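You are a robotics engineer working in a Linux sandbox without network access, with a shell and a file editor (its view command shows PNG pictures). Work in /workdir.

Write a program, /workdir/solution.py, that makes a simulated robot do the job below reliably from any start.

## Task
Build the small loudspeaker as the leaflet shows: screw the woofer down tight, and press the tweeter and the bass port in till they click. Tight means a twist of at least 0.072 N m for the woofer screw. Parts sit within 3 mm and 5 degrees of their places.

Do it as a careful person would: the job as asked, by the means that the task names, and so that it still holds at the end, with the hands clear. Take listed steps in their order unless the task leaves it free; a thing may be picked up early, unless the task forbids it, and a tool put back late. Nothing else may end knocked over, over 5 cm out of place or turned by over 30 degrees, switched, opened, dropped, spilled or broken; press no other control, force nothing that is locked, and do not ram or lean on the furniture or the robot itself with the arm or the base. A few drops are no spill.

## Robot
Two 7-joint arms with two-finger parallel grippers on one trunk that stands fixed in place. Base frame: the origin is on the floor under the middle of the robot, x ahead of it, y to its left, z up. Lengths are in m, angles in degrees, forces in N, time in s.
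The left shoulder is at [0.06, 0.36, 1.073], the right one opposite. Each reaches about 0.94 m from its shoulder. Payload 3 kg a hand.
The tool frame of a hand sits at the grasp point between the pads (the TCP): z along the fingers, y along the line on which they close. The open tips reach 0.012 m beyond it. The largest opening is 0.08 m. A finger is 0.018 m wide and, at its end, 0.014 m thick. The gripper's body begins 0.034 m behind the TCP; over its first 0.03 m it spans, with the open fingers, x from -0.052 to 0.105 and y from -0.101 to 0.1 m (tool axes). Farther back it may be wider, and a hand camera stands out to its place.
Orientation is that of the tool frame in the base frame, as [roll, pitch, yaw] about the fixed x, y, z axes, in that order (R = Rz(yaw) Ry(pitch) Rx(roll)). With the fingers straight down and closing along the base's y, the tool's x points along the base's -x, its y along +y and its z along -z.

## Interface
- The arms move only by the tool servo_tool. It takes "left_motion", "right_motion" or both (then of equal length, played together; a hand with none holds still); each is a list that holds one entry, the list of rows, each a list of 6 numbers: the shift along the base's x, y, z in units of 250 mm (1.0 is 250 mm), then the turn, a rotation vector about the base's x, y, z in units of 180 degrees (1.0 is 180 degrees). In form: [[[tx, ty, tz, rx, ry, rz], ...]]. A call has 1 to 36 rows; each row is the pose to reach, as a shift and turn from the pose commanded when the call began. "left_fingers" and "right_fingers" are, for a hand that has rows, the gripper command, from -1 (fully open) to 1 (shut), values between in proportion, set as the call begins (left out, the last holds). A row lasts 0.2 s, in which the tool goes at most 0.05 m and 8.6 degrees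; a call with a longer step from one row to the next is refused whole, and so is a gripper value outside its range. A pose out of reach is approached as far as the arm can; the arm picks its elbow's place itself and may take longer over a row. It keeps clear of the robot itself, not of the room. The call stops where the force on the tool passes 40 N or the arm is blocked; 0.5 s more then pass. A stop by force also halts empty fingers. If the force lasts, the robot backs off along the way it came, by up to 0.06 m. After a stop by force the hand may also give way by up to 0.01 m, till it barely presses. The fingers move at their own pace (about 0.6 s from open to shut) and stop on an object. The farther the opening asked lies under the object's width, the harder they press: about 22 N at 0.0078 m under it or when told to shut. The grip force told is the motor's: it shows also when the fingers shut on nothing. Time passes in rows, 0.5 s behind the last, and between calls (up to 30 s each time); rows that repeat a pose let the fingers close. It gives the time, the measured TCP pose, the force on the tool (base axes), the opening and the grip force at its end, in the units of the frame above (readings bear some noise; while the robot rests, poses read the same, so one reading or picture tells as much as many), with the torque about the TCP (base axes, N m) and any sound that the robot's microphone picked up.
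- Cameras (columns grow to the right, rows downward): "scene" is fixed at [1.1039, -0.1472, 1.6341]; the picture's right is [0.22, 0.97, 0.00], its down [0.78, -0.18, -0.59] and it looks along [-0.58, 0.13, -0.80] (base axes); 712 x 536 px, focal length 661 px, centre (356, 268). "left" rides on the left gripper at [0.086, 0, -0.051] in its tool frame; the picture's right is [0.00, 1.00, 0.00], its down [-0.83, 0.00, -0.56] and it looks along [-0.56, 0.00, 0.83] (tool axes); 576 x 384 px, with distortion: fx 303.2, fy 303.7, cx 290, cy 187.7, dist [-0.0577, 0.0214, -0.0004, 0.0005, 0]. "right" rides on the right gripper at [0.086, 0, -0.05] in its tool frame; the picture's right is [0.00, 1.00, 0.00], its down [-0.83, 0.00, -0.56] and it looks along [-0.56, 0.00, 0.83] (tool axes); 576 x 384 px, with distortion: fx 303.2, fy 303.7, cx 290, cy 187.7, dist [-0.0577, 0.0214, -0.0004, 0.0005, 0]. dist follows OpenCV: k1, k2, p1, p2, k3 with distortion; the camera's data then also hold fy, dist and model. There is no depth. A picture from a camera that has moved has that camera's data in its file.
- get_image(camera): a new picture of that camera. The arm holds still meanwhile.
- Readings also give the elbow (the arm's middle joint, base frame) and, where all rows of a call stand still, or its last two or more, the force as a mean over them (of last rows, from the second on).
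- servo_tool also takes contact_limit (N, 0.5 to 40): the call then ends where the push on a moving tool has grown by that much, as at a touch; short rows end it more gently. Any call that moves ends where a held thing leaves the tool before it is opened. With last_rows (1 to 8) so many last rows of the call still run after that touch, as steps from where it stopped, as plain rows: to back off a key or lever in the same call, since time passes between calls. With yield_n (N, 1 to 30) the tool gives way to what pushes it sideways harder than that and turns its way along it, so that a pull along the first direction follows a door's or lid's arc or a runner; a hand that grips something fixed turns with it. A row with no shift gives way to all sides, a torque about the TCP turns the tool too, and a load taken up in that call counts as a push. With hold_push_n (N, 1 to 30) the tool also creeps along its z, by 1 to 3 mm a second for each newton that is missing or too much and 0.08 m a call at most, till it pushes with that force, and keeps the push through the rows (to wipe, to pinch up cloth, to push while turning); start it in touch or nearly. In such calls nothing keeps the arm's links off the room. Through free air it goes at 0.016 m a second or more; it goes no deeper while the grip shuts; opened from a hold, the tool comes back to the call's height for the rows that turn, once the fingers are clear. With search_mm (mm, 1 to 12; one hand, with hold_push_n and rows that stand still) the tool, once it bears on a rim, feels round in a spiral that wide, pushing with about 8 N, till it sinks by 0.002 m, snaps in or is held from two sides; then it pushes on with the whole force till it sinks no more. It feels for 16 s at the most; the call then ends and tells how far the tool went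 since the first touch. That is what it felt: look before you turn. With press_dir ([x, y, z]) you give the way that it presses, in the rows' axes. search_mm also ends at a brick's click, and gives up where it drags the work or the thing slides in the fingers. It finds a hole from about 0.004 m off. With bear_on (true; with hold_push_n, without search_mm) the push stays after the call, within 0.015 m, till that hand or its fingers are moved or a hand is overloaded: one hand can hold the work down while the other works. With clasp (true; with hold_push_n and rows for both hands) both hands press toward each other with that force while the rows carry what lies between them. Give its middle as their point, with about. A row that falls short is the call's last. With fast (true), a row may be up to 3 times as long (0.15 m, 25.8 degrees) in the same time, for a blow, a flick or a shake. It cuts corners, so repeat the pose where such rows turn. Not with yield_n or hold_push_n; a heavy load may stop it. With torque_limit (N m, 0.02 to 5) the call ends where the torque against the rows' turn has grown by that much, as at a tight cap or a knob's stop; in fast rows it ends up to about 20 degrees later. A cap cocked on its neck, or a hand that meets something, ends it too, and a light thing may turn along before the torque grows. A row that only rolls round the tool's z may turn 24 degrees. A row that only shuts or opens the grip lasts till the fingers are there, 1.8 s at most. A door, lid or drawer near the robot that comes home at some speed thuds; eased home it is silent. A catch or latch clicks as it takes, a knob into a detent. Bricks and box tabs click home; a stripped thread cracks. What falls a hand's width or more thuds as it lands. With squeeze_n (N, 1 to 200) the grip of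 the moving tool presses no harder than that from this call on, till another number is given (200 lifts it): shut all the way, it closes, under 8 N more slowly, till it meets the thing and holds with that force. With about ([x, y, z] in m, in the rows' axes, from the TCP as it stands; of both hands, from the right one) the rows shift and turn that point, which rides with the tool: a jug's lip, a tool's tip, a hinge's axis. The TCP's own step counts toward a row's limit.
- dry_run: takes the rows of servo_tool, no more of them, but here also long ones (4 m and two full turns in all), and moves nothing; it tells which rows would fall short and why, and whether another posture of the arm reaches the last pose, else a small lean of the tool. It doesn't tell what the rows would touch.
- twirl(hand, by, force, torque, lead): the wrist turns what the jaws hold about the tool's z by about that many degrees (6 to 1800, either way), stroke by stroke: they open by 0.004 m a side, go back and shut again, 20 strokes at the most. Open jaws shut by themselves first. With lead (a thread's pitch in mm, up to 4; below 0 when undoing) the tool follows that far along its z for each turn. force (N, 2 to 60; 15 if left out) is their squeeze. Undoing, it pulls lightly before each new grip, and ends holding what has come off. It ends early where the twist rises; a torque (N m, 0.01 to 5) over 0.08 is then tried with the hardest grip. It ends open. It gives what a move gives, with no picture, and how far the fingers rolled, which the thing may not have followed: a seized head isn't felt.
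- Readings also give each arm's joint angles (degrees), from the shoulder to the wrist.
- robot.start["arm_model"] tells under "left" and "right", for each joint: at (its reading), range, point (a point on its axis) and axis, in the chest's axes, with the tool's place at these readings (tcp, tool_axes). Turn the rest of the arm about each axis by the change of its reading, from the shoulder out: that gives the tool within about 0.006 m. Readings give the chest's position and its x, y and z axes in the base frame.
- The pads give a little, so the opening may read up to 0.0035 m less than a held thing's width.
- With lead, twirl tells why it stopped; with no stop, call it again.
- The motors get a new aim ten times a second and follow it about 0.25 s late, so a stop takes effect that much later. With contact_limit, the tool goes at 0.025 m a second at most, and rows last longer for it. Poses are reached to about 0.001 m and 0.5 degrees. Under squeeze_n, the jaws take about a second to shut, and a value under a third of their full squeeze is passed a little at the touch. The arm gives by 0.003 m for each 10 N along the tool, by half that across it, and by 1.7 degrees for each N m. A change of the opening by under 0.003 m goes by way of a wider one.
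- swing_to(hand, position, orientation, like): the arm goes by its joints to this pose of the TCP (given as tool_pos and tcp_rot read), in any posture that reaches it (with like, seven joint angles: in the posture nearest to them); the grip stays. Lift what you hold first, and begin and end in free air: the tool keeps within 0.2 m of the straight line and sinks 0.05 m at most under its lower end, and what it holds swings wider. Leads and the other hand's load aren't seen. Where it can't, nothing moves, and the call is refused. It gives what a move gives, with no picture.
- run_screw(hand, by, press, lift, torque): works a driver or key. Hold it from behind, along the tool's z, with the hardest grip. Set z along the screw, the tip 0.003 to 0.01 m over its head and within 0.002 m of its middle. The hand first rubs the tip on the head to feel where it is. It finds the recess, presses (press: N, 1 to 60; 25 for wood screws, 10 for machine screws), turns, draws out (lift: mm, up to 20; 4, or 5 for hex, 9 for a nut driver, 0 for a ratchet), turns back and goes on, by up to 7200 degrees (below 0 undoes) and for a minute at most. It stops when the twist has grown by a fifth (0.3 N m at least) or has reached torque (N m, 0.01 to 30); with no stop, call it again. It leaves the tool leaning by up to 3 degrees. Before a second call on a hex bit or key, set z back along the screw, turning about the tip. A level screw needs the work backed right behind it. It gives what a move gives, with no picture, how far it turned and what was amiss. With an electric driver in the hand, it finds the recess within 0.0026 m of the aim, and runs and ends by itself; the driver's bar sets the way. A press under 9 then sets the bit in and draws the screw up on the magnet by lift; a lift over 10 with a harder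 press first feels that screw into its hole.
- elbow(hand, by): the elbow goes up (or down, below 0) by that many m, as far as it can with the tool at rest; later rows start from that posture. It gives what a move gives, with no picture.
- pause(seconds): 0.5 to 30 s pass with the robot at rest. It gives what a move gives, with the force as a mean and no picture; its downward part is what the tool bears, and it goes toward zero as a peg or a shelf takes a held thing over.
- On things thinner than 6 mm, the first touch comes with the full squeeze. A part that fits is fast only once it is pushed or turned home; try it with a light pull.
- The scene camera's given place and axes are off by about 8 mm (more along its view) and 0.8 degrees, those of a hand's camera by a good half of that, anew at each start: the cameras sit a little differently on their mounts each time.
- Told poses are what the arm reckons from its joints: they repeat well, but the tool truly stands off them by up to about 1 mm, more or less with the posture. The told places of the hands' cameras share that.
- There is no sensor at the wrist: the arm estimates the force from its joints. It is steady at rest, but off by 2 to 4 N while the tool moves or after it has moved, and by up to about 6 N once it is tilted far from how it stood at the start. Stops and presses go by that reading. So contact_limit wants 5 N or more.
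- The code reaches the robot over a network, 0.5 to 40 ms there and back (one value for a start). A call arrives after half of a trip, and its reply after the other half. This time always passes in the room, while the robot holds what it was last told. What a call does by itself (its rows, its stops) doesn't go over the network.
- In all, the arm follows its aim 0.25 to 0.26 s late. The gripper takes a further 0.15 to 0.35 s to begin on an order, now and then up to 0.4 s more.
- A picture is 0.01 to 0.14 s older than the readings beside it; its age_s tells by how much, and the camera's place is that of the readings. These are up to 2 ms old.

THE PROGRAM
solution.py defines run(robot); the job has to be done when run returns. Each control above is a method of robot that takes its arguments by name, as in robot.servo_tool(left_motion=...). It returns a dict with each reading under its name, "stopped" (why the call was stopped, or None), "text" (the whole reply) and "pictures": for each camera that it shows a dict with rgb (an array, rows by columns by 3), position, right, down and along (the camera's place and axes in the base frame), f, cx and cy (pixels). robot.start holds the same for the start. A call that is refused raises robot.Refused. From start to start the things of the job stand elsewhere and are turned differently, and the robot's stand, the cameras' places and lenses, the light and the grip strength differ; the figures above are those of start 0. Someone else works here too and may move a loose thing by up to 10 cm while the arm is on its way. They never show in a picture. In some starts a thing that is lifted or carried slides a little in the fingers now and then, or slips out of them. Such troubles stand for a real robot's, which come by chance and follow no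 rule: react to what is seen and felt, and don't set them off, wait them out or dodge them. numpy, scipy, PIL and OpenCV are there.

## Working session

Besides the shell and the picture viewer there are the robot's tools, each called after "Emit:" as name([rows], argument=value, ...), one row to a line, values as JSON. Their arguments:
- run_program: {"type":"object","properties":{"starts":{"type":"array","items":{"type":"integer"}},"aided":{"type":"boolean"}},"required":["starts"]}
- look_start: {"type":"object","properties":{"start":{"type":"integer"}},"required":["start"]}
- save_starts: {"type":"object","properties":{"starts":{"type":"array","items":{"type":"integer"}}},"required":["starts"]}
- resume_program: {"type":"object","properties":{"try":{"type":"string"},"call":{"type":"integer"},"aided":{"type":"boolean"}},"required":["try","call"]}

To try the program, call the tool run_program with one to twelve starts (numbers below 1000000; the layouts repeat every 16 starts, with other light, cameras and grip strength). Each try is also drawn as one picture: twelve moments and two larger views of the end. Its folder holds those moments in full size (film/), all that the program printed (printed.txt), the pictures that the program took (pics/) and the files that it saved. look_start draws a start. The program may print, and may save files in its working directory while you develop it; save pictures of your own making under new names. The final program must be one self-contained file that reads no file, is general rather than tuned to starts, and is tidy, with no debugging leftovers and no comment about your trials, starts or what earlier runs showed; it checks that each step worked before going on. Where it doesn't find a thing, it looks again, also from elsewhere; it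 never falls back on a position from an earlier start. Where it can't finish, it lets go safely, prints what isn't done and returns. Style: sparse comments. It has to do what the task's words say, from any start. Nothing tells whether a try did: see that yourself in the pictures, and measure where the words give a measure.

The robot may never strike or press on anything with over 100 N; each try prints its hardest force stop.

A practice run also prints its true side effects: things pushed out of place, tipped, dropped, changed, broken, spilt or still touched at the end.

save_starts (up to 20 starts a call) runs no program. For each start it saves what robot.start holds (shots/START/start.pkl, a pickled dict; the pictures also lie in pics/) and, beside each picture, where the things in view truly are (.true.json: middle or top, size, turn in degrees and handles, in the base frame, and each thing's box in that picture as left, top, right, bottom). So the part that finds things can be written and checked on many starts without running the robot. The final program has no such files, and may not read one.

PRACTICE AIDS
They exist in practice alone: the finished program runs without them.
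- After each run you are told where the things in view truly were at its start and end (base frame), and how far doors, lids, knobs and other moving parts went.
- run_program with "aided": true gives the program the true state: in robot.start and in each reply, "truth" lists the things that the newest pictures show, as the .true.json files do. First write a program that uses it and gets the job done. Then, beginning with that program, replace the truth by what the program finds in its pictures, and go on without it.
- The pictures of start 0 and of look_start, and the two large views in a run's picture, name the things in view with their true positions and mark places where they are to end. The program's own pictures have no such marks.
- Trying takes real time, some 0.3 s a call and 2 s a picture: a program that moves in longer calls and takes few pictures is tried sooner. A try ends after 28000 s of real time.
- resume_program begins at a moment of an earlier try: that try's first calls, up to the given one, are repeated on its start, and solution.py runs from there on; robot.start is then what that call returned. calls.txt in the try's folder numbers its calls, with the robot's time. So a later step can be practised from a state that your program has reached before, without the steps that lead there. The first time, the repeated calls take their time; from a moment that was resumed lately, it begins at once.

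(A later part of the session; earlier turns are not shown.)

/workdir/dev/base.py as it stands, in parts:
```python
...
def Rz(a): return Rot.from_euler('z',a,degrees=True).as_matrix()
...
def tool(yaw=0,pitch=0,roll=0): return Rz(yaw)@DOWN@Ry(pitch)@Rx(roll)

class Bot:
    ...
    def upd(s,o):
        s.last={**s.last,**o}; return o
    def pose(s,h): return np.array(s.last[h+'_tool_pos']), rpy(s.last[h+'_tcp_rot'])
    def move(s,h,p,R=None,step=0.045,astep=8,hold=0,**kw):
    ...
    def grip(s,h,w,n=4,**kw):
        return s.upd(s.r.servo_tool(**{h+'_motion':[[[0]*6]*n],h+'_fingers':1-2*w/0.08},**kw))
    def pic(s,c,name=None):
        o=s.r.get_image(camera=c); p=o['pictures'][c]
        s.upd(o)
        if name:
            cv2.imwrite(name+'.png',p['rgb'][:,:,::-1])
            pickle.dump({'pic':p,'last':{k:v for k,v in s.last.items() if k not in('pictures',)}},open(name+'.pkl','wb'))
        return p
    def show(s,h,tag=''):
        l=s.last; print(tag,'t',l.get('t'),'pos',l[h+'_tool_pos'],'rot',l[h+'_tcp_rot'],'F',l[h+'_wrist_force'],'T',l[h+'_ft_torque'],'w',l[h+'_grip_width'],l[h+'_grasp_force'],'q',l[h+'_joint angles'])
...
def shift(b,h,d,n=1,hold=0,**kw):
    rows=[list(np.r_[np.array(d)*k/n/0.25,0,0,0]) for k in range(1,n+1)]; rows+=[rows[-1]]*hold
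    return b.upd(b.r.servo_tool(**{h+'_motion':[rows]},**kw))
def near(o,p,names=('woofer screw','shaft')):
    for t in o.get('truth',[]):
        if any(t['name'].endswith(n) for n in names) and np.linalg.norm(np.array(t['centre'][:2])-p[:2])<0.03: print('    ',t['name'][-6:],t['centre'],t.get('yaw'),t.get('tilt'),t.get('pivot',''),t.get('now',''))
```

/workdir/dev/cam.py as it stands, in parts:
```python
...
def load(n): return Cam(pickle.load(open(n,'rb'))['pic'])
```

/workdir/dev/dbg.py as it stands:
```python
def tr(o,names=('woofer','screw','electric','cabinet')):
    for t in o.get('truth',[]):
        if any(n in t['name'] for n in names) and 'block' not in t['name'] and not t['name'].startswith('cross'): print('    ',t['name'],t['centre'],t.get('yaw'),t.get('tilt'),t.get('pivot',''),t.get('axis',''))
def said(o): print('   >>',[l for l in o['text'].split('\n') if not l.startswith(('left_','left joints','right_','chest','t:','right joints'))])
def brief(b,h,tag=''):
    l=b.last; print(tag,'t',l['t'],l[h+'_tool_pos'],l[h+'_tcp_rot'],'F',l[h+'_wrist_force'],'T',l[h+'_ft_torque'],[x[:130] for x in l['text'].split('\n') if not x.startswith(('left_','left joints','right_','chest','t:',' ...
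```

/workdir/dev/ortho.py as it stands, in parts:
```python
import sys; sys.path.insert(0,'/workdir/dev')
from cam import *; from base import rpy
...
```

```bash
cd /workdir; cat > dev/feas.py <<'E'
import sys,json,pickle,time; sys.path.insert(0,'/workdir/dev')
import numpy as np
from base import *
def truth(s):
    seen={}
    for c in ['scene','left','right']:
        for t in json.load(open(f'/workdir/shots/{s}/pics/000_{c}.true.json'))['things']:
            seen[(t['name'],tuple(t['centre']))]=t
    return list(seen.values())
def box_sdf(c,size,yaw):
    c=np.array(c,np.float32); h=np.array(size,np.float32)/2; R=Rz(yaw).astype(np.float32)
    def f(P):
        q=np.abs((P-c)@R)-h
        return np.linalg.norm(np.maximum(q,0),axis=-1)+np.minimum(q.max(-1),0)
    return f
def cyl_sdf(c,r,z0,z1):
    def f(P):
        a=np.hypot(P[...,0]-c[0],P[...,1]-c[1])-r; b=np.abs(P[...,2]-(z0+z1)/2)-(z1-z0)/2
        return np.hypot(np.maximum(a,0),np.maximum(b,0))+np.minimum(np.maximum(a,b),0)
    return f
def leaf_sdf(c,yaw):
    R=Rz(yaw).astype(np.float32); c=np.array([c[0],c[1],0.73],np.float32)
    def f(P):
        q=(P-c)@R
        a=np.abs(q[...,0])-0.212; b=np.maximum(-(q[...,1]+0.0965)*0.866+q[...,2]*0.5,q[...,2]-0.267); b=np.maximum(b,q[...,1]-0.1)
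        return np.hypot(np.maximum(a,0),np.maximum(b,0))+np.minimum(np.maximum(a,b),0)
    return f
SH={5:.1,6:.1,7:.05,10:.1,13:.1}
def world(s):
    W={}; sh=SH.get(s,0); n=0
    for t in truth(s):
        nm=t['name']; c=t['centre']
        if nm=='loudspeaker cabinet': W['cab']=box_sdf(c,t['size'],t['yaw']); W['wf']=box_sdf([c[0],c[1],0.836],[.074,.074,.014],t['yaw'])
        if nm=='loudspeaker leaflet': W['leaf']=leaf_sdf(c,t['yaw'])
        if nm=='electric cross screwdriver':
            W['drv']=box_sdf([c[0],c[1],0.878],[.042,.046,.156],t['yaw']); W['blk']=box_sdf([c[0],c[1],0.765],[.105,.07,.07],t['yaw'])
        if nm=='tweeter': W['tw']=cyl_sdf(c,.021,.73,.755)
        if nm=='bass port': W['port']=cyl_sdf(c,.018,.73,.795)
        if nm=='woofer screw': W[f's{n}']=cyl_sdf(c,.0045,.73,.75); W[f's{n}'].c=c; n+=1
    W['sblk']=box_sdf([.715,-.027+sh,.742],[.144,.036,.024],0)
    W['hsd']=box_sdf([.69,-.1+sh,.745],[.11,.034,.031],0)
    W['rack']=box_sdf([.93,-.012+sh,.739],[.116,.22,.018],0)
    W['v0']=cyl_sdf([.899,-.092+sh],.015,.73,.831); W['v1']=cyl_sdf([.899,-.012+sh],.023,.73,.868); W['v2']=cyl_sdf([.899,.068+sh],.023,.73,.868)
    W['table']=box_sdf([1.0,.18+sh,.70],[1.35,.68,.06],0)
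    W['wall']=box_sdf([1.0,1.02+sh,1],[3,1,3],0)
    return W
def shell(lo,hi,d):
    ax=[np.linspace(a,b,max(2,int(np.ceil((b-a)/d))+1)) for a,b in zip(lo,hi)]
    G=np.stack(np.meshgrid(*ax,indexing='ij'),-1).reshape(-1,3)
    return G[(np.isclose(G,lo)|np.isclose(G,hi)).any(1)]
def gripper(w):
    P=[]
    for s in (1,-1):
        P.append(shell([-.009,w/2,-.006],[.009,w/2+.014,.012],.006)*[1,s,1])
        P.append(shell([-.0105,w/2+.012,-.034],[.0105,w/2+.026,-.018],.008)*[1,s,1])
        P.append(shell([-.01,w/2+.008,-.018],[.01,w/2+.02,-.008],.008)*[1,s,1])
    P.append(shell([-.02,-.101,-.05],[.02,.101,-.035],.009))
    P.append(shell([-.025,-.103,-.115],[.025,.103,-.06],.014))
    P.append(shell([-.052,-.017,-.088],[-.028,.017,-.045],.009))
    C=shell([-.014,-.015,-.026],[.014,.015,.001],.009)
    P.append(np.array([.086,0,-.053])+C@np.array([[.83,0,.56],[0,1,0],[-.56,0,.83]]))
    P.append(np.linspace([.03,0,-.085],[.08,0,-.066],8))
    P=np.vstack(P); r=np.zeros(len(P))
    S=np.array([[0,0,-.14,.05],[0,.045,-.13,.025],[0,.07,-.13,.025],[0,0,-.18,.052],[0,0,-.22,.055]])
    return np.vstack([P,S[:,:3]]).astype(np.float32),np.r_[r,S[:,3]].astype(np.float32)
class Arm:
    def __init__(s,m):
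        s.q0=np.radians(m['at']); s.lim=np.radians(m['range']); off=np.array([0,0,1.073])
        s.p=np.array(m['point'])+off; s.a=np.array(m['axis']); s.a/=np.linalg.norm(s.a,axis=1)[:,None]; s.tcp=np.array(m['tcp'])+off; s.R=np.array(m['tool_axes']).T
    def fk(s,q):
        n=len(q); R=np.tile(np.eye(3),(n,1,1)); t=np.zeros((n,3)); P=[];A=[]
        for j in range(7):
            p=R@s.p[j]+t; a=R@s.a[j]; P.append(p); A.append(a)
            R=R@Rot.from_rotvec((q[:,j]-s.q0[j])[:,None]*s.a[j]).as_matrix(); t=p-R@s.p[j]
        return R@s.tcp+t,R@s.R,np.stack(P,1),np.stack(A,1)
    def ik(s,p,R,q):
        q=q.copy()
        for it in range(40):
            p0,R0,P,A=s.fk(q)
            e=np.c_[p-p0,0.3*Rot.from_matrix(R@R0.transpose(0,2,1)).as_rotvec()]
            J=np.concatenate([np.cross(A,p0[:,None]-P),0.3*A],2)
            d=(J@np.linalg.solve(J.transpose(0,2,1)@J+4e-4*np.eye(6),e[...,None]))[...,0]
            d*=np.minimum(1,0.25/np.abs(d).max(1).clip(1e-9))[:,None]
            lo=s.lim[:,0]+0.06; lo[3]=np.radians(36)
            q=np.clip(q+d,lo,s.lim[:,1]-0.06)
        return q,np.linalg.norm(e,axis=1),P,A
if __name__=='__main__':
  G,gr=gripper(0.02); print(len(G))
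  for s in map(int,sys.argv[1:]):
    st=pickle.load(open(f'/workdir/shots/{s}/start.pkl','rb')); W=world(s)
    for k in [k for k in W if k[0]=='s' and k[1].isdigit()]:
        c=np.array(W[k].c); c[2]=0.748; out=[]
        for h in ('right','left'):
            arm=Arm(st['arm_model'][h]); sg=1 if h=='right' else -1
            C=[(sg*y,p,r) for y in range(-90,271,10) for p in range(-45,46,5) for r in (0,)]
            R=np.array([tool(*x) for x in C]); p=c-R[:,:,2]*0.008
            q=np.tile(arm.q0,(len(C),1)); q[:,6]-=sg*np.radians([x[0] for x in C])-0.4
            q,e,P,A=arm.ik(p,R,q); ok=e<1e-3
            C=[x for x,o in zip(C,ok) if o]; R=R[ok].astype(np.float32); p=p[ok].astype(np.float32); P=P[ok]; A=A[ok]
            if not C: out.append(h[0]+' none'); continue
            X=G@R.transpose(0,2,1)+p[:,None]
            Wc=P[:,5]; ex=np.stack([Wc,Wc+.07*A[:,5],Wc-.07*A[:,5],Wc-.0+0.25*(P[:,3]-Wc),Wc+0.5*(P[:,3]-Wc)],1)
            X=np.concatenate([X,ex.astype(np.float32)],1); r=np.r_[gr,.06,.055,.055,.07,.065]
            names=[n for n in W if n!=k]; D=np.array([(W[n](X)-r).min(1) for n in names])
            D[names.index('table')]+=0.004
            for skip in ((),('drv',),('drv','blk')):
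                m=[i for i,n in enumerate(names) if n not in skip]; d=D[m].min(0); sc=np.minimum(d,0.012)-np.abs([x[1] for x in C])*1e-5; i=sc.argmax()
                out.append(f"{h[0]}{len(skip)} {d[i]*1000:3.0f} {C[i][:2]} {names[m[D[m][:,i].argmin()]]}")
                if d[i]>0.007: break
        print(s,c[:2],' | '.join(out),flush=True)
E
time (python3 dev/feas.py 0 1 2 3 4 5 6 7 > /tmp/f1.txt & python3 dev/feas.py 8 9 10 11 12 13 14 15 > /tmp/f2.txt; wait); cat /tmp/f1.txt /tmp/f2.txt
```

```text
1101
0 [ 0.566 -0.139] r0  14 (-90, 35) table | l0  13 (-100, 35) cab
0 [0.489 0.136] r0   5 (80, 0) cab | r1   5 (80, 0) cab | r2   5 (80, 0) cab | l0   4 (-70, -20) leaf | l1   4 (-70, -20) leaf | l2   4 (-70, -20) leaf
0 [0.629 0.003] r0  -0 (-10, 35) drv | r1   0 (-10, 35) blk | r2   1 (-10, 35) sblk | l0  -6 (10, 15) cab | l1   0 (0, 35) sblk | l2   0 (0, 35) sblk
0 [ 0.482 -0.067] r0   9 (180, 45) cab | l0   9 (-180, 45) cab
1 [ 0.341 -0.01 ] r0  12 (100, 0) port | l0  12 (-190, 0) port
1 [0.631 0.127] r0   1 (10, 0) blk | r1   3 (200, 5) cab | r2  15 (190, -10) cab | l0   1 (10, 0) blk | l1   3 (-160, 5) cab | l2  15 (-170, -10) cab
1 [ 0.843 -0.062] r0  12 (20, -15) rack | l0 -46 (-220, 45) drv | l1 -31 (-40, -45) blk | l2 -18 (-40, -45) cab
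1 [ 0.719 -0.137] r0  11 (-90, 45) hsd | l0   5 (-90, -20) hsd | l1   5 (-90, -20) hsd | l2   5 (-90, -20) hsd
2 [ 0.602 -0.134] r0  12 (-90, 45) hsd | l0   5 (-100, 25) cab | l1   5 (-100, 25) cab | l2   5 (-100, 25) cab
2 [0.513 0.121] r0  13 (120, 35) cab | l0   9 (-60, -35) table
2 [0.64  0.066] r0 -11 (-30, 40) blk | r1 -11 (-30, 40) blk | r2   6 (-10, 25) cab | l0 -13 (-30, 35) cab | l1 -12 (-120, -5) cab | l2  12 (20, 35) wf
2 [ 0.809 -0.039] r0  12 (0, -10) sblk | l0   6 (0, -20) drv | l1   9 (0, -20) sblk
3 [ 0.365 -0.05 ] r0  13 (220, 5) port | l0  13 (-120, 5) cab
3 [0.61  0.133] r0   2 (10, 0) cab | r1   6 (190, 5) cab | r2  13 (90, 5) cab | l0   2 (10, 0) cab | l1   6 (-170, 5) cab | l2  13 (90, 5) cab
3 [ 0.607 -0.142] r0  12 (0, 20) hsd | l0  13 (-100, 15) cab
3 [0.628 0.029] r0   2 (190, -10) blk | r1   2 (190, -10) blk | r2  12 (190, -20) sblk | l0   2 (-170, -10) blk | l1   2 (-170, -10) blk | l2  13 (-160, -20) cab
4 [0.447 0.144] r0   3 (70, 10) port | r1   3 (70, 10) port | r2   3 (70, 10) port | l0   2 (-40, 15) cab | l1   2 (-40, 15) cab | l2   2 (-40, 15) cab
4 [0.596 0.128] r0  12 (100, 30) cab | l0   6 (20, 30) cab | l1   6 (20, 30) cab | l2   7 (-140, -20) cab
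4 [ 0.545 -0.137] r0  14 (-90, 35) table | l0  12 (-90, 30) cab
4 [ 0.811 -0.063] r0  17 (-20, -5) table | l0 -23 (-220, 40) wf | l1  12 (-220, 25) v1
5 [0.789 0.166] r none | l0 -12 (-100, 40) blk | l1  16 (10, 10) blk
5 [0.469 0.103] r0  -3 (0, -20) port | r1  -3 (0, -20) port | r2  -3 (0, -20) port | l0  -3 (-10, -20) port | l1  -3 (-10, -20) port | l2  -3 (-10, -20) port
5 [0.664 0.109] r0  -8 (200, 5) blk | r1  -8 (200, 5) blk | r2  -6 (180, 0) sblk | l0  -8 (-160, 5) blk | l1  -8 (-160, 5) blk | l2  -4 (40, 40) sblk
5 [0.552 0.251] r0  -3 (-60, 0) leaf | r1  -3 (-60, 0) leaf | r2  -3 (-60, 0) leaf | l0   5 (90, 25) leaf | l1   5 (90, 25) leaf | l2   5 (90, 25) leaf
6 [0.548 0.261] r0  18 (-60, 0) table | l0  18 (-60, 0) table
6 [ 0.683 -0.043] r0  13 (-80, 5) hsd | l0  13 (-80, 5) hsd
6 [0.814 0.095] r0  -6 (220, 35) wf | r1  -6 (220, 35) wf | r2  -6 (220, 35) wf | l0   8 (-140, 30) sblk
6 [ 0.597 -0.057] r0  12 (90, -30) cab | l0  13 (-260, -30) cab
7 [0.84  0.074] r none | l0   1 (-140, 35) v2 | l1  14 (-20, -20) v2
7 [ 0.485 -0.104] r0  14 (10, -15) cab | l0  14 (20, -15) cab
7 [0.594 0.17 ] r0  -8 (220, -10) cab | r1  -8 (220, -10) cab | r2  -3 (110, 20) cab | l0  -0 (50, 20) drv | l1   0 (50, 20) cab | l2  14 (70, 35) table
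7 [ 0.597 -0.085] r0  13 (-90, 35) cab | l0  13 (-90, 35) cab
1101
8 [ 0.651 -0.151] r0  14 (100, -5) cab | l0   8 (-250, 0) cab
8 [0.514 0.113] r0   8 (140, 30) tw | l0   8 (-40, -30) tw
8 [0.642 0.065] r0  -7 (0, 15) blk | r1   0 (10, 20) blk | r2   6 (-10, 25) cab | l0  -7 (0, 15) blk | l1   0 (10, 20) blk | l2  13 (0, 35) cab
8 [0.76  0.016] r0  13 (90, 0) v1 | l0   6 (-110, 20) sblk | l1  12 (80, 0) sblk
9 [0.545 0.124] r0  12 (100, 30) cab | l0   9 (90, 30) tw
9 [0.839 0.025] r0  -4 (10, -30) wf | r1  -4 (10, -30) wf | r2   1 (220, 35) v2 | l0 -21 (-230, 45) drv | l1  12 (0, -20) v1
9 [0.482 0.031] r0  13 (180, 45) cab | l0  13 (-180, 45) cab
9 [0.659 0.009] r0  -8 (200, -5) sblk | r1  -8 (200, -5) sblk | r2  -6 (180, -5) sblk | l0 -10 (-180, 0) cab | l1  -8 (-160, -5) sblk | l2  -4 (40, 45) cab
10 [0.445 0.031] r0   1 (0, -10) port | r1   1 (0, -10) port | r2   1 (0, -10) port | l0   1 (0, -10) port | l1   1 (0, -10) port | l2   1 (0, -10) port
10 [0.629 0.052] r0   0 (180, -25) sblk | r1   0 (180, -25) sblk | r2   0 (180, -25) sblk | l0  -4 (-20, 35) sblk | l1   1 (20, 35) blk | l2   3 (20, 35) sblk
10 [0.63  0.207] r0   2 (10, -5) cab | r1   6 (190, 5) blk | r2   7 (190, 5) cab | l0   2 (10, -5) cab | l1   6 (-170, 5) blk | l2  14 (90, 5) cab
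10 [0.711 0.105] r0   5 (90, -5) sblk | r1   5 (90, -5) sblk | r2   5 (90, -5) sblk | l0   1 (-90, 30) sblk | l1   5 (90, -5) sblk | l2   5 (90, 0) sblk
11 [ 0.657 -0.141] r0  14 (-90, 0) hsd | l0  14 (-90, 0) hsd
11 [ 0.498 -0.153] r0  13 (90, -10) port | l0  12 (-260, -10) cab
11 [0.799 0.06 ] r0   3 (10, -20) blk | r1   6 (170, 25) v2 | r2  15 (10, -20) table | l0  -9 (-120, 30) drv | l1  17 (10, -5) table
11 [ 0.706 -0.063] r0   4 (-90, 20) cab | r1   4 (-90, 20) cab | r2   4 (-90, 20) cab | l0   4 (-90, 10) cab | l1   4 (-90, 10) cab | l2   4 (-90, 10) cab
12 [ 0.478 -0.149] r0  13 (10, -10) cab | l0  13 (10, -10) cab
12 [0.642 0.115] r0   1 (0, 0) blk | r1   1 (0, 0) blk | r2  12 (0, 5) cab | l0   1 (0, 0) blk | l1   1 (0, 0) blk | l2  12 (0, 5) cab
12 [ 0.8   -0.043] r0   5 (-10, -5) sblk | r1   5 (-10, -5) sblk | r2   5 (-10, -5) sblk | l0 -15 (20, -30) drv | l1   4 (-20, -15) sblk | l2   4 (-20, -15) sblk
12 [0.559 0.108] r0  -3 (70, 30) port | r1  -3 (70, 30) port | r2  -3 (70, 30) port | l0  -0 (70, 35) port | l1  -0 (70, 35) port | l2  -0 (60, 40) cab
13 [0.349 0.063] r0  12 (-90, 0) port | l0  12 (90, 0) port
13 [0.643 0.216] r0   8 (10, -10) blk | l0   9 (-60, -35) table
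13 [0.453 0.177] r0  13 (100, 10) cab | l0  14 (-80, -10) cab
13 [0.789 0.109] r0  -5 (230, 30) blk | r1  -5 (230, 30) blk | r2   2 (40, -25) sblk | l0   6 (-110, 40) sblk | l1   6 (-110, 40) sblk | l2   6 (50, 0) sblk
14 [0.823 0.057] r0 -13 (190, 30) drv | r1 -11 (10, -30) blk | r2  -1 (220, 35) v1 | l0 -25 (0, -30) drv | l1   7 (0, -10) blk | l2  13 (-30, -10) v2
14 [0.478 0.179] r0  12 (120, 5) cab | l0  15 (-50, 15) leaf
14 [0.458 0.038] r0  14 (20, -30) table | l0  12 (0, -25) cab
14 [ 0.653 -0.137] r0  11 (-90, 45) hsd | l0   3 (-250, -5) hsd | l1   3 (-250, -5) hsd | l2   3 (-250, -5) hsd
15 [0.825 0.045] r0 -11 (230, 40) blk | r1  -8 (0, -30) blk | r2   4 (220, 35) v2 | l0 -19 (40, -45) blk | l1   4 (-10, -10) blk | l2  13 (-20, -10) v2
15 [0.6   0.146] r0  10 (110, 30) cab | l0   4 (-150, -15) blk | l1   4 (-150, -15) blk | l2  12 (-140, -25) cab
15 [0.54  0.161] r0  12 (130, 30) cab | l0  11 (-60, -10) cab
15 [0.742 0.017] r0  12 (80, -5) sblk | l0   4 (-110, 25) drv | l1  12 (80, -5) sblk
real	0m34.643s
user	1m4.726s
sys	0m2.911s
```

```bash
cd /workdir; cat > dev/feas2.py <<'E'
import sys; sys.path.insert(0,'/workdir/dev')
from feas import *
import itertools
G,gr=gripper(0.018)
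rolls=[int(x) for x in sys.argv[1].split(',')]
for s in map(int,sys.argv[2:]):
    st=pickle.load(open(f'/workdir/shots/{s}/start.pkl','rb')); W=world(s)
    for k in [k for k in W if k[0]=='s' and k[1].isdigit()]:
        c=np.array(W[k].c); c[2]=0.748; res={}
        names=[n for n in W if n!=k and not(n[0]=='s' and n[1].isdigit())]
        for h in ('right','left'):
            arm=Arm(st['arm_model'][h]); sg=1 if h=='right' else -1
            C=[(sg*y,p,r) for y in range(-80,261,10) for p in range(-35,51,5) for r in rolls]
            R=np.array([tool(*x) for x in C]); p=c-R[:,:,2]*0.008
            q=np.tile(arm.q0,(len(C),1)); q[:,6]-=sg*np.radians([x[0] for x in C])-0.4
            q,e,P,A=arm.ik(p,R,q); ok=e<1e-3
            C=[x for x,o in zip(C,ok) if o]; R=R[ok].astype(np.float32); p=p[ok].astype(np.float32); P=P[ok]; A=A[ok]
            if not C: continue
            X=G@R.transpose(0,2,1)+p[:,None]
            Wc=P[:,5]; a=A[:,5]; f=P[:,3]-Wc; f5=A[:,4]*np.sign((A[:,4]*f).sum(1))[:,None]
            ex=np.stack([Wc,Wc+.05*a,Wc+.085*a,Wc+.09*a+.07*f5,Wc+.07*a+.14*f5,Wc+.02*a+.21*f5,Wc+.28*f5],1)
            X=np.concatenate([X,ex.astype(np.float32)],1); r=np.r_[gr,.055,.055,.05,.045,.045,.065,.065]
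            D=np.array([(W[n](X)-r).min(1) for n in names]); D[names.index('table')]+=0.004
            res[h]=(C,D)
        out=[]; good=[]
        mov=['port','tw','sblk','drv','blk','hsd','cab']
        for n in range(0,4):
          for skip in itertools.combinations(mov,n):
            if 'blk' in skip and 'drv' not in skip: continue
            if any(set(g)<=set(skip) for g in good): continue
            sk=skip+(('wf',) if 'cab' in skip else ())
            best=[]
            for h,(C,D) in res.items():
                m=[i for i,x in enumerate(names) if x not in sk]; d=D[m].min(0); sc=np.minimum(d,0.008)-np.abs([x[1] for x in C])*1e-5-np.abs([x[2] for x in C])*1e-4; i=sc.argmax()
                best.append((d[i],h[0],C[i]))
            if max(best)[0]>=0.0045: good.append(skip); out.append('+'.join(skip)+':'+' '.join(f"{h}{d*1000:.0f}{cc}".replace(' ','') for d,h,cc in best if d>=0.0045))
            elif n==0: out.append(f'[{max(best)[0]*1000:.0f}]')
        if () not in good: print(s,c[:2],' | '.join(out),flush=True)
E
time (python3 dev/feas2.py 0 0 1 2 3 4 5 6 7 > /tmp/f1.txt & python3 dev/feas2.py 0 8 9 10 11 12 13 14 15 > /tmp/f2.txt; wait); cat /tmp/f1.txt /tmp/f2.txt; echo; echo with roll;  (python3 dev/feas2.py 0,-12,12,-22,22 0 1 2 3 4 5 6 7 > /tmp/f1.txt & python3 dev/feas2.py 0,-12,12,-22,22 8 9 10 11 12 13 14 15 > /tmp/f2.txt; wait); cat /tmp/f1.txt /tmp/f2.txt
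```

```text
0 [0.629 0.003] [-0] | cab:r9(-20,0,0) l9(-20,0,0) | sblk+drv+blk:r7(180,-35,0) l7(-180,-35,0)
1 [0.631 0.127] [1] | cab:r8(-10,-10,0) l8(-10,-10,0) | drv+blk:r8(190,-5,0) l8(-170,-5,0)
2 [0.64  0.066] [-11] | cab:r9(60,-10,0) l8(-60,35,0) | drv+blk:r6(-10,25,0) l12(10,30,0)
3 [0.61  0.133] [2] | drv:r6(190,5,0) l6(-170,5,0) | cab:r8(-30,-5,0) l10(20,-5,0)
3 [0.628 0.029] [2] | cab:r9(0,0,0) l17(80,0,0) | drv+blk:r8(170,-15,0) l9(-170,-15,0)
4 [0.447 0.144] [3] | port:r13(80,0,0) l10(-50,5,0) | cab:r11(40,0,0) l8(40,-5,0)
5 [0.789 0.166] [-12] | drv:l8(20,5,0)
5 [0.469 0.103] [-3] | port:r9(-10,-30,0) l9(-160,40,0) | cab:r11(-20,0,0) l9(20,0,0)
5 [0.664 0.109] [-8] | cab:r8(90,-10,0) | sblk+drv+blk:r10(170,-10,0) l9(-160,-10,0)
5 [0.552 0.251] [0] | cab:r13(100,0,0) l8(-230,0,0)
7 [0.84  0.074] [1] | sblk:l9(-140,40,0) | drv:l8(20,-15,0)
7 [0.594 0.17 ] [-0] | cab:r13(-30,0,0) l15(50,0,0) | drv+blk:l11(80,30,0)
8 [0.642 0.065] [-7] | cab:r11(90,0,0) l9(-90,0,0) | drv+blk:r6(-10,25,0) l8(20,30,0)
9 [0.839 0.025] [-7] | drv:l12(0,-20,0)
9 [0.659 0.009] [-8] | cab:r8(90,-10,0) l5(-90,25,0) | sblk+drv+blk:r9(170,-20,0) l8(-160,-20,0)
10 [0.445 0.031] [1] | port:r8(-10,-15,0) l9(10,-15,0) | cab:r9(-10,0,0) l8(10,0,0)
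10 [0.629 0.052] [0] | cab:r8(20,5,0) l8(20,5,0) | sblk+hsd:r5(170,-30,0) | sblk+drv+blk:l8(-160,-35,0)
10 [0.63  0.207] [2] | drv:r6(190,5,0) l6(-170,5,0) | cab:r9(-10,-15,0) l9(10,-15,0)
11 [0.799 0.06 ] [3] | drv:r6(170,25,0) l11(20,-5,0)
11 [ 0.706 -0.063] [4] | sblk:r6(80,25,0) | hsd:r5(-80,50,0) | cab:r9(90,0,0) l8(-90,10,0)
12 [0.642 0.115] [1] | cab:r10(-40,-15,0) l11(-20,-15,0) | drv+blk:r12(0,5,0) l12(0,5,0)
12 [0.559 0.108] [-0] | port:r10(90,30,0) l7(80,40,0) | cab:r12(-60,0,0) l9(30,0,0)
14 [0.823 0.057] [-13] | drv:l7(0,-10,0)
15 [0.825 0.045] [-11] | drv+blk:l10(-10,-10,0)

with roll
0 [0.629 0.003] [-0] | cab:r9(-20,0,0) l9(-20,0,0) | sblk+drv+blk:r7(180,-35,0) l7(-180,-35,0)
2 [0.64  0.066] [-4] | cab:r9(60,-10,0) l8(-60,35,0) | drv+blk:r6(-10,25,0) l12(10,30,0)
5 [0.469 0.103] [-3] | port:r9(-10,-30,0) l9(-160,40,0) | cab:r11(-20,0,0) l9(20,0,0)
5 [0.664 0.109] [-6] | cab:r8(90,-10,0) l6(-90,20,-22) | sblk+drv+blk:r10(170,-10,0) l9(-160,-10,0) | sblk+drv+hsd:r7(190,-5,22) l7(-170,-5,22)
5 [0.552 0.251] [3] | cab:r13(100,0,0) l8(-230,0,0)
8 [0.642 0.065] [-4] | cab:r11(90,0,0) l9(-90,0,0) | drv+blk:r6(-10,25,0) l8(20,30,0)
9 [0.659 0.009] [-6] | cab:r8(90,-10,0) l8(-90,5,-22) | sblk+drv+blk:r9(170,-20,0) l8(-160,-20,0)
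10 [0.445 0.031] [1] | port:r8(-10,-15,0) l9(10,-15,0) | cab:r9(-10,0,0) l8(10,0,0)
10 [0.629 0.052] [0] | cab:r8(20,5,0) l8(20,5,0) | sblk+hsd:r5(170,-30,0) l7(-170,-30,22) | sblk+drv+blk:l8(-160,-35,0)
12 [0.642 0.115] [4] | port:r7(90,35,22) | cab:r10(-40,-15,0) l11(-20,-15,0) | drv+blk:r12(0,5,0) l12(0,5,0)
12 [0.559 0.108] [2] | port:r10(90,30,0) l8(80,30,12) | cab:r12(-60,0,0) l9(30,0,0)
15 [0.825 0.045] [1] | sblk:r8(-10,-15,-22) | drv:l11(-10,-15,-12)
real	0m30.769s
user	0m57.207s
sys	0m2.385s
```

```bash
cd /workdir; cat > dev/e6.py <<'E'
def run(robot):
    b=Bot(robot); h='right'; D=np.array([0.659,0.146])
    b.move('left',[0.42,0.30,1.15])
    b.move(h,[0.6,0.05,1.02],tool(0))
    b.move(h,[*D,0.99],tool(-7)); b.move(h,[*D,0.932],tool(-7),step=0.02); b.move(h,[*D,0.932],tool(-7)); b.grip(h,0,8); b.show(h)
    b.move(h,[*D,1.01],step=0.02); b.move(h,[0.66,0.08,1.04]); b.move(h,[0.64,-0.134,1.05])
    S=np.array([0.602,-0.134])
    b.move(h,[*S,0.952],tool(-11),step=0.02); b.move(h,[*S,0.952],tool(-11)); b.pic('scene'); near(b.last,S); b.pic(h,'over')
    sh=[t for t in b.last['truth'] if t['name'].endswith('shaft')][0]['pivot']
    p=b.pose(h)[0]+np.r_[S-sh[:2],0.754-sh[2]]; b.move(h,p); b.pic('scene'); near(b.last,S)
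    o=b.upd(robot.run_screw(hand=h,by=0.0+720,press=7,lift=15,torque=0.1)); brief(b,h,'picked'); b.pic('scene'); near(b.last,S)
    shift(b,h,[0,0,0.02],4); b.pic('scene'); near(b.last,S)
E
cat dev/base.py dev/dbg.py dev/e6.py > solution.py
```

```text
(no output)
```

Emit:
run_program(starts=[2], aided=true)

```text
start 2: the program ran to its end; ended at 113 s after 19 calls; force stops 0; side effects: nearfield tool power is still touched; picture: runs/020_start2/film.png
truly, at the start (base frame, m): loudspeaker cabinet middle [0.555, -0.012, 0.78], turned 0.0 degrees; woofer middle [0.407, 0.024, 0.753], turned -15.0 degrees; woofer screw middle [0.602, -0.134, 0.74], turned -101.0 degrees; woofer screw middle [0.513, 0.121, 0.74], turned -165.0 degrees; woofer screw middle [0.64, 0.066, 0.74], turned 26.0 degrees; woofer screw middle [0.809, -0.039, 0.74], turned 111.0 degrees; tweeter middle [0.415, 0.197, 0.742], turned -67.0 degrees; bass port middle [0.458, -0.108, 0.762], turned -94.0 degrees; electric cross screwdriver middle [0.659, 0.146, 0.889], turned -7.0 degrees; loudspeaker leaflet middle [0.567, 0.363, 0.863], turned 4.0 degrees; way bar (green end pushed in: it drives in; red: o middle [0.658, 0.141, 0.838], slid to 0.005 (shut -0.005, open 0.005); electric cross screwdriver shaft middle [0.659, 0.147, 0.785], turned to -0.0 degrees (shut 0.0, open 360.0); yellow screwdriver block middle [0.659, 0.147, 0.765], turned -7.0 degrees; cross screwdriver middle [0.733, -0.095, 0.745], turned -6.0 degrees; woofer screw block middle [0.715, -0.027, 0.742], turned 0.0 degrees; driver valve middle [0.899, -0.092, 0.786], turned -115.0 degrees
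truly, at the end (base frame, m): loudspeaker cabinet middle [0.555, -0.012, 0.78], turned 0.0 degrees; woofer middle [0.407, 0.024, 0.753], turned -15.0 degrees; woofer screw middle [0.618, -0.139, 0.733], turned -75.0 degrees; woofer screw middle [0.513, 0.121, 0.74], turned -165.0 degrees; woofer screw middle [0.64, 0.066, 0.74], turned 26.0 degrees; woofer screw middle [0.809, -0.039, 0.74], turned 111.0 degrees; tweeter middle [0.415, 0.197, 0.742], turned -67.0 degrees; bass port middle [0.458, -0.108, 0.762], turned -94.0 degrees; electric cross screwdriver middle [0.602, -0.132, 0.922], turned 55.0 degrees; way bar (green end pushed in: it drives in; red: o middle [0.606, -0.135, 0.872], slid to 0.005 (shut -0.005, open 0.005); electric cross screwdriver shaft middle [0.602, -0.131, 0.818], turned to -1416.5 degrees (shut 0.0, open 360.0); cross screwdriver middle [0.733, -0.095, 0.745], turned -6.0 degrees; woofer screw block middle [0.715, -0.027, 0.742], turned 0.0 degrees; driver valve middle [0.899, -0.092, 0.786], turned -115.0 degrees; yellow screwdriver block middle [0.658, 0.146, 0.765], turned -7.0 degrees; power valve middle [0.899, -0.012, 0.804], turned -130.0 degrees
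truly, parts that move: way bar (green end pushed in: it drives in; red: o slides from -5 (shut) to 5 (open) mm: 5 at the start, 5 to 5 on the way, 5 at the end; electric cross screwdriver shaft turns from 0 (shut) to 360 (open) degrees: -0 at the start, -1416.5 to -0 on the way, -1416.5 at the end
 t 9.3 pos [0.6587, 0.1462, 0.9317] rot [179.8, -0.4, 172.9] F [-0.2, 0.1, -0.1] T [0.02, -0.05, 0.01] w 0.042 26.9 q [34.9, 55.6, 9.8, 53.7, -8.1, 71.4, 50.2]
      screw [0.602, -0.134, 0.74] -101.0 0  
      shaft [0.602, -0.134, 0.806] None None [0.602, -0.134, 0.756] -0.0
      screw [0.602, -0.134, 0.74] -101.0 0  
      shaft [0.602, -0.134, 0.804] None None [0.602, -0.134, 0.754] -0.0
picked t 112.0 [0.6021, -0.1314, 0.9447] [-179.8, -0.1, -125.3] F [-0.3, 0.9, -3.8] T [-0.1, -0.11, 0.01] ['turned: 0.0', 'stopped: the bit has found no recess']
      screw [0.602, -0.132, 0.74] -12.0 13  
      shaft [0.602, -0.131, 0.798] None None [0.603, -0.131, 0.749] -1416.5
      screw [0.618, -0.139, 0.733] -75.0 81  
      shaft [0.602, -0.131, 0.818] None None [0.603, -0.131, 0.769] -1416.5
```

```bash
cd /workdir; ls; ls dev runs; cat dev/base.py dev/dbg.py dev/cam.py
```

```text
dev
pics
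runs
shots
solution.py
start0
tab.py
dev:
base.py
cam.py
dbg.py
e1.py
e2.py
e3.py
e4.py
e4b.py
e4c.py
e4d.py
e4e.py
e4f.py
e4g.py
e5.py
e6.py
feas.py
feas2.py
ortho.py
view.py

runs:
002_start1
003_start0
004_start0
005_start0
006_start0
007_start0
008_start0
009_start0
010_start1
011_start1
012_start1
013_start1
014_start1
015_start1
016_start1
017_start1
018_start1
019_start0
020_start2
import numpy as np, cv2, pickle
from scipy.spatial.transform import Rotation as Rot

def rpy(r): return Rot.from_euler('xyz', r, degrees=True).as_matrix()
DOWN=np.diag([-1.,1,-1])
def Rz(a): return Rot.from_euler('z',a,degrees=True).as_matrix()
def Ry(a): return Rot.from_euler('y',a,degrees=True).as_matrix()
def Rx(a): return Rot.from_euler('x',a,degrees=True).as_matrix()
def tool(yaw=0,pitch=0,roll=0): return Rz(yaw)@DOWN@Ry(pitch)@Rx(roll)

class Bot:
    def __init__(s,robot):
        s.r=robot; s.last=robot.start; s.n=0; s.shots=[]
    def upd(s,o):
        s.last={**s.last,**o}; return o
    def pose(s,h): return np.array(s.last[h+'_tool_pos']), rpy(s.last[h+'_tcp_rot'])
    def move(s,h,p,R=None,step=0.045,astep=8,hold=0,**kw):
        while True:
            p0,R0=s.pose(h)
            if R is None: R=R0
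            d=np.array(p)-p0; w=Rot.from_matrix(R@R0.T).as_rotvec(degrees=True)
            n=max(1,int(np.ceil(max(np.linalg.norm(d)/step,np.linalg.norm(w)/astep))))
            m=min(n,36-hold)
            rows=[list(np.r_[d*k/n/0.25,w*k/n/180]) for k in range(1,m+1)]
            rows+= [rows[-1]]*hold
            o=s.upd(s.r.servo_tool(**{h+'_motion':[rows]},**kw))
            if o['stopped'] or np.linalg.norm(s.pose(h)[0]-p)>0.003: said(o)
            if m==n or o['stopped']: return o
    def grip(s,h,w,n=4,**kw):
        return s.upd(s.r.servo_tool(**{h+'_motion':[[[0]*6]*n],h+'_fingers':1-2*w/0.08},**kw))
    def pic(s,c,name=None):
        o=s.r.get_image(camera=c); p=o['pictures'][c]
        s.upd(o)
        if name:
            cv2.imwrite(name+'.png',p['rgb'][:,:,::-1])
            pickle.dump({'pic':p,'last':{k:v for k,v in s.last.items() if k not in('pictures',)}},open(name+'.pkl','wb'))
        return p
    def show(s,h,tag=''):
        l=s.last; print(tag,'t',l.get('t'),'pos',l[h+'_tool_pos'],'rot',l[h+'_tcp_rot'],'F',l[h+'_wrist_force'],'T',l[h+'_ft_torque'],'w',l[h+'_grip_width'],l[h+'_grasp_force'],'q',l[h+'_joint angles'])
def look_at(target,dist,yaw,pitch):
    R=tool(yaw,pitch)
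    along=R@np.array([-0.56,0,0.83])
    return np.array(target)-dist*along-R@np.array([0.086,0,-0.05]),R
def shift(b,h,d,n=1,hold=0,**kw):
    rows=[list(np.r_[np.array(d)*k/n/0.25,0,0,0]) for k in range(1,n+1)]; rows+=[rows[-1]]*hold
    return b.upd(b.r.servo_tool(**{h+'_motion':[rows]},**kw))
def near(o,p,names=('woofer screw','shaft')):
    for t in o.get('truth',[]):
        if any(t['name'].endswith(n) for n in names) and np.linalg.norm(np.array(t['centre'][:2])-p[:2])<0.03: print('    ',t['name'][-6:],t['centre'],t.get('yaw'),t.get('tilt'),t.get('pivot',''),t.get('now',''))
def tr(o,names=('woofer','screw','electric','cabinet')):
    for t in o.get('truth',[]):
        if any(n in t['name'] for n in names) and 'block' not in t['name'] and not t['name'].startswith('cross'): print('    ',t['name'],t['centre'],t.get('yaw'),t.get('tilt'),t.get('pivot',''),t.get('axis',''))
def said(o): print('   >>',[l for l in o['text'].split('\n') if not l.startswith(('left_','left joints','right_','chest','t:','right joints'))])
def brief(b,h,tag=''):
    l=b.last; print(tag,'t',l['t'],l[h+'_tool_pos'],l[h+'_tcp_rot'],'F',l[h+'_wrist_force'],'T',l[h+'_ft_torque'],[x[:130] for x in l['text'].split('\n') if not x.startswith(('left_','left joints','right_','chest','t:','right joints'))])
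import numpy as np, cv2, pickle
class Cam:
    def __init__(s,p):
        s.rgb=p['rgb']; s.c=np.array(p['position'],float)
        A=np.array([p['right'],p['down'],p['along']],float); u,_,vt=np.linalg.svd(A); s.A=u@vt
        s.K=np.array([[p['f'],0,p['cx']],[0,p.get('fy',p['f']),p['cy']],[0,0,1.]])
        s.d=np.array(p.get('dist',np.zeros(5)),float)
    def px(s,P):
        P=np.asarray(P,float); q=(P-s.c)@s.A.T
        x=q[...,0]/q[...,2]; y=q[...,1]/q[...,2]; r=x*x+y*y; k1,k2,p1,p2,k3=s.d
        g=1+r*(k1+r*(k2+r*k3))
        xd=x*g+2*p1*x*y+p2*(r+2*x*x); yd=y*g+p1*(r+2*y*y)+2*p2*x*y
        return np.stack([xd*s.K[0,0]+s.K[0,2],yd*s.K[1,1]+s.K[1,2]],-1)
    def ray(s,uv):
        uv=np.asarray(uv,float); n=cv2.undistortPoints(uv.reshape(-1,1,2),s.K,s.d).reshape(-1,2)
        return (np.c_[n,np.ones(len(n))]@s.A).reshape(uv.shape[:-1]+(3,))
    def at(s,uv,z):
        r=s.ray(uv); return s.c+r*((z-s.c[2])/r[...,2])[...,None]
def load(n): return Cam(pickle.load(open(n,'rb'))['pic'])
```

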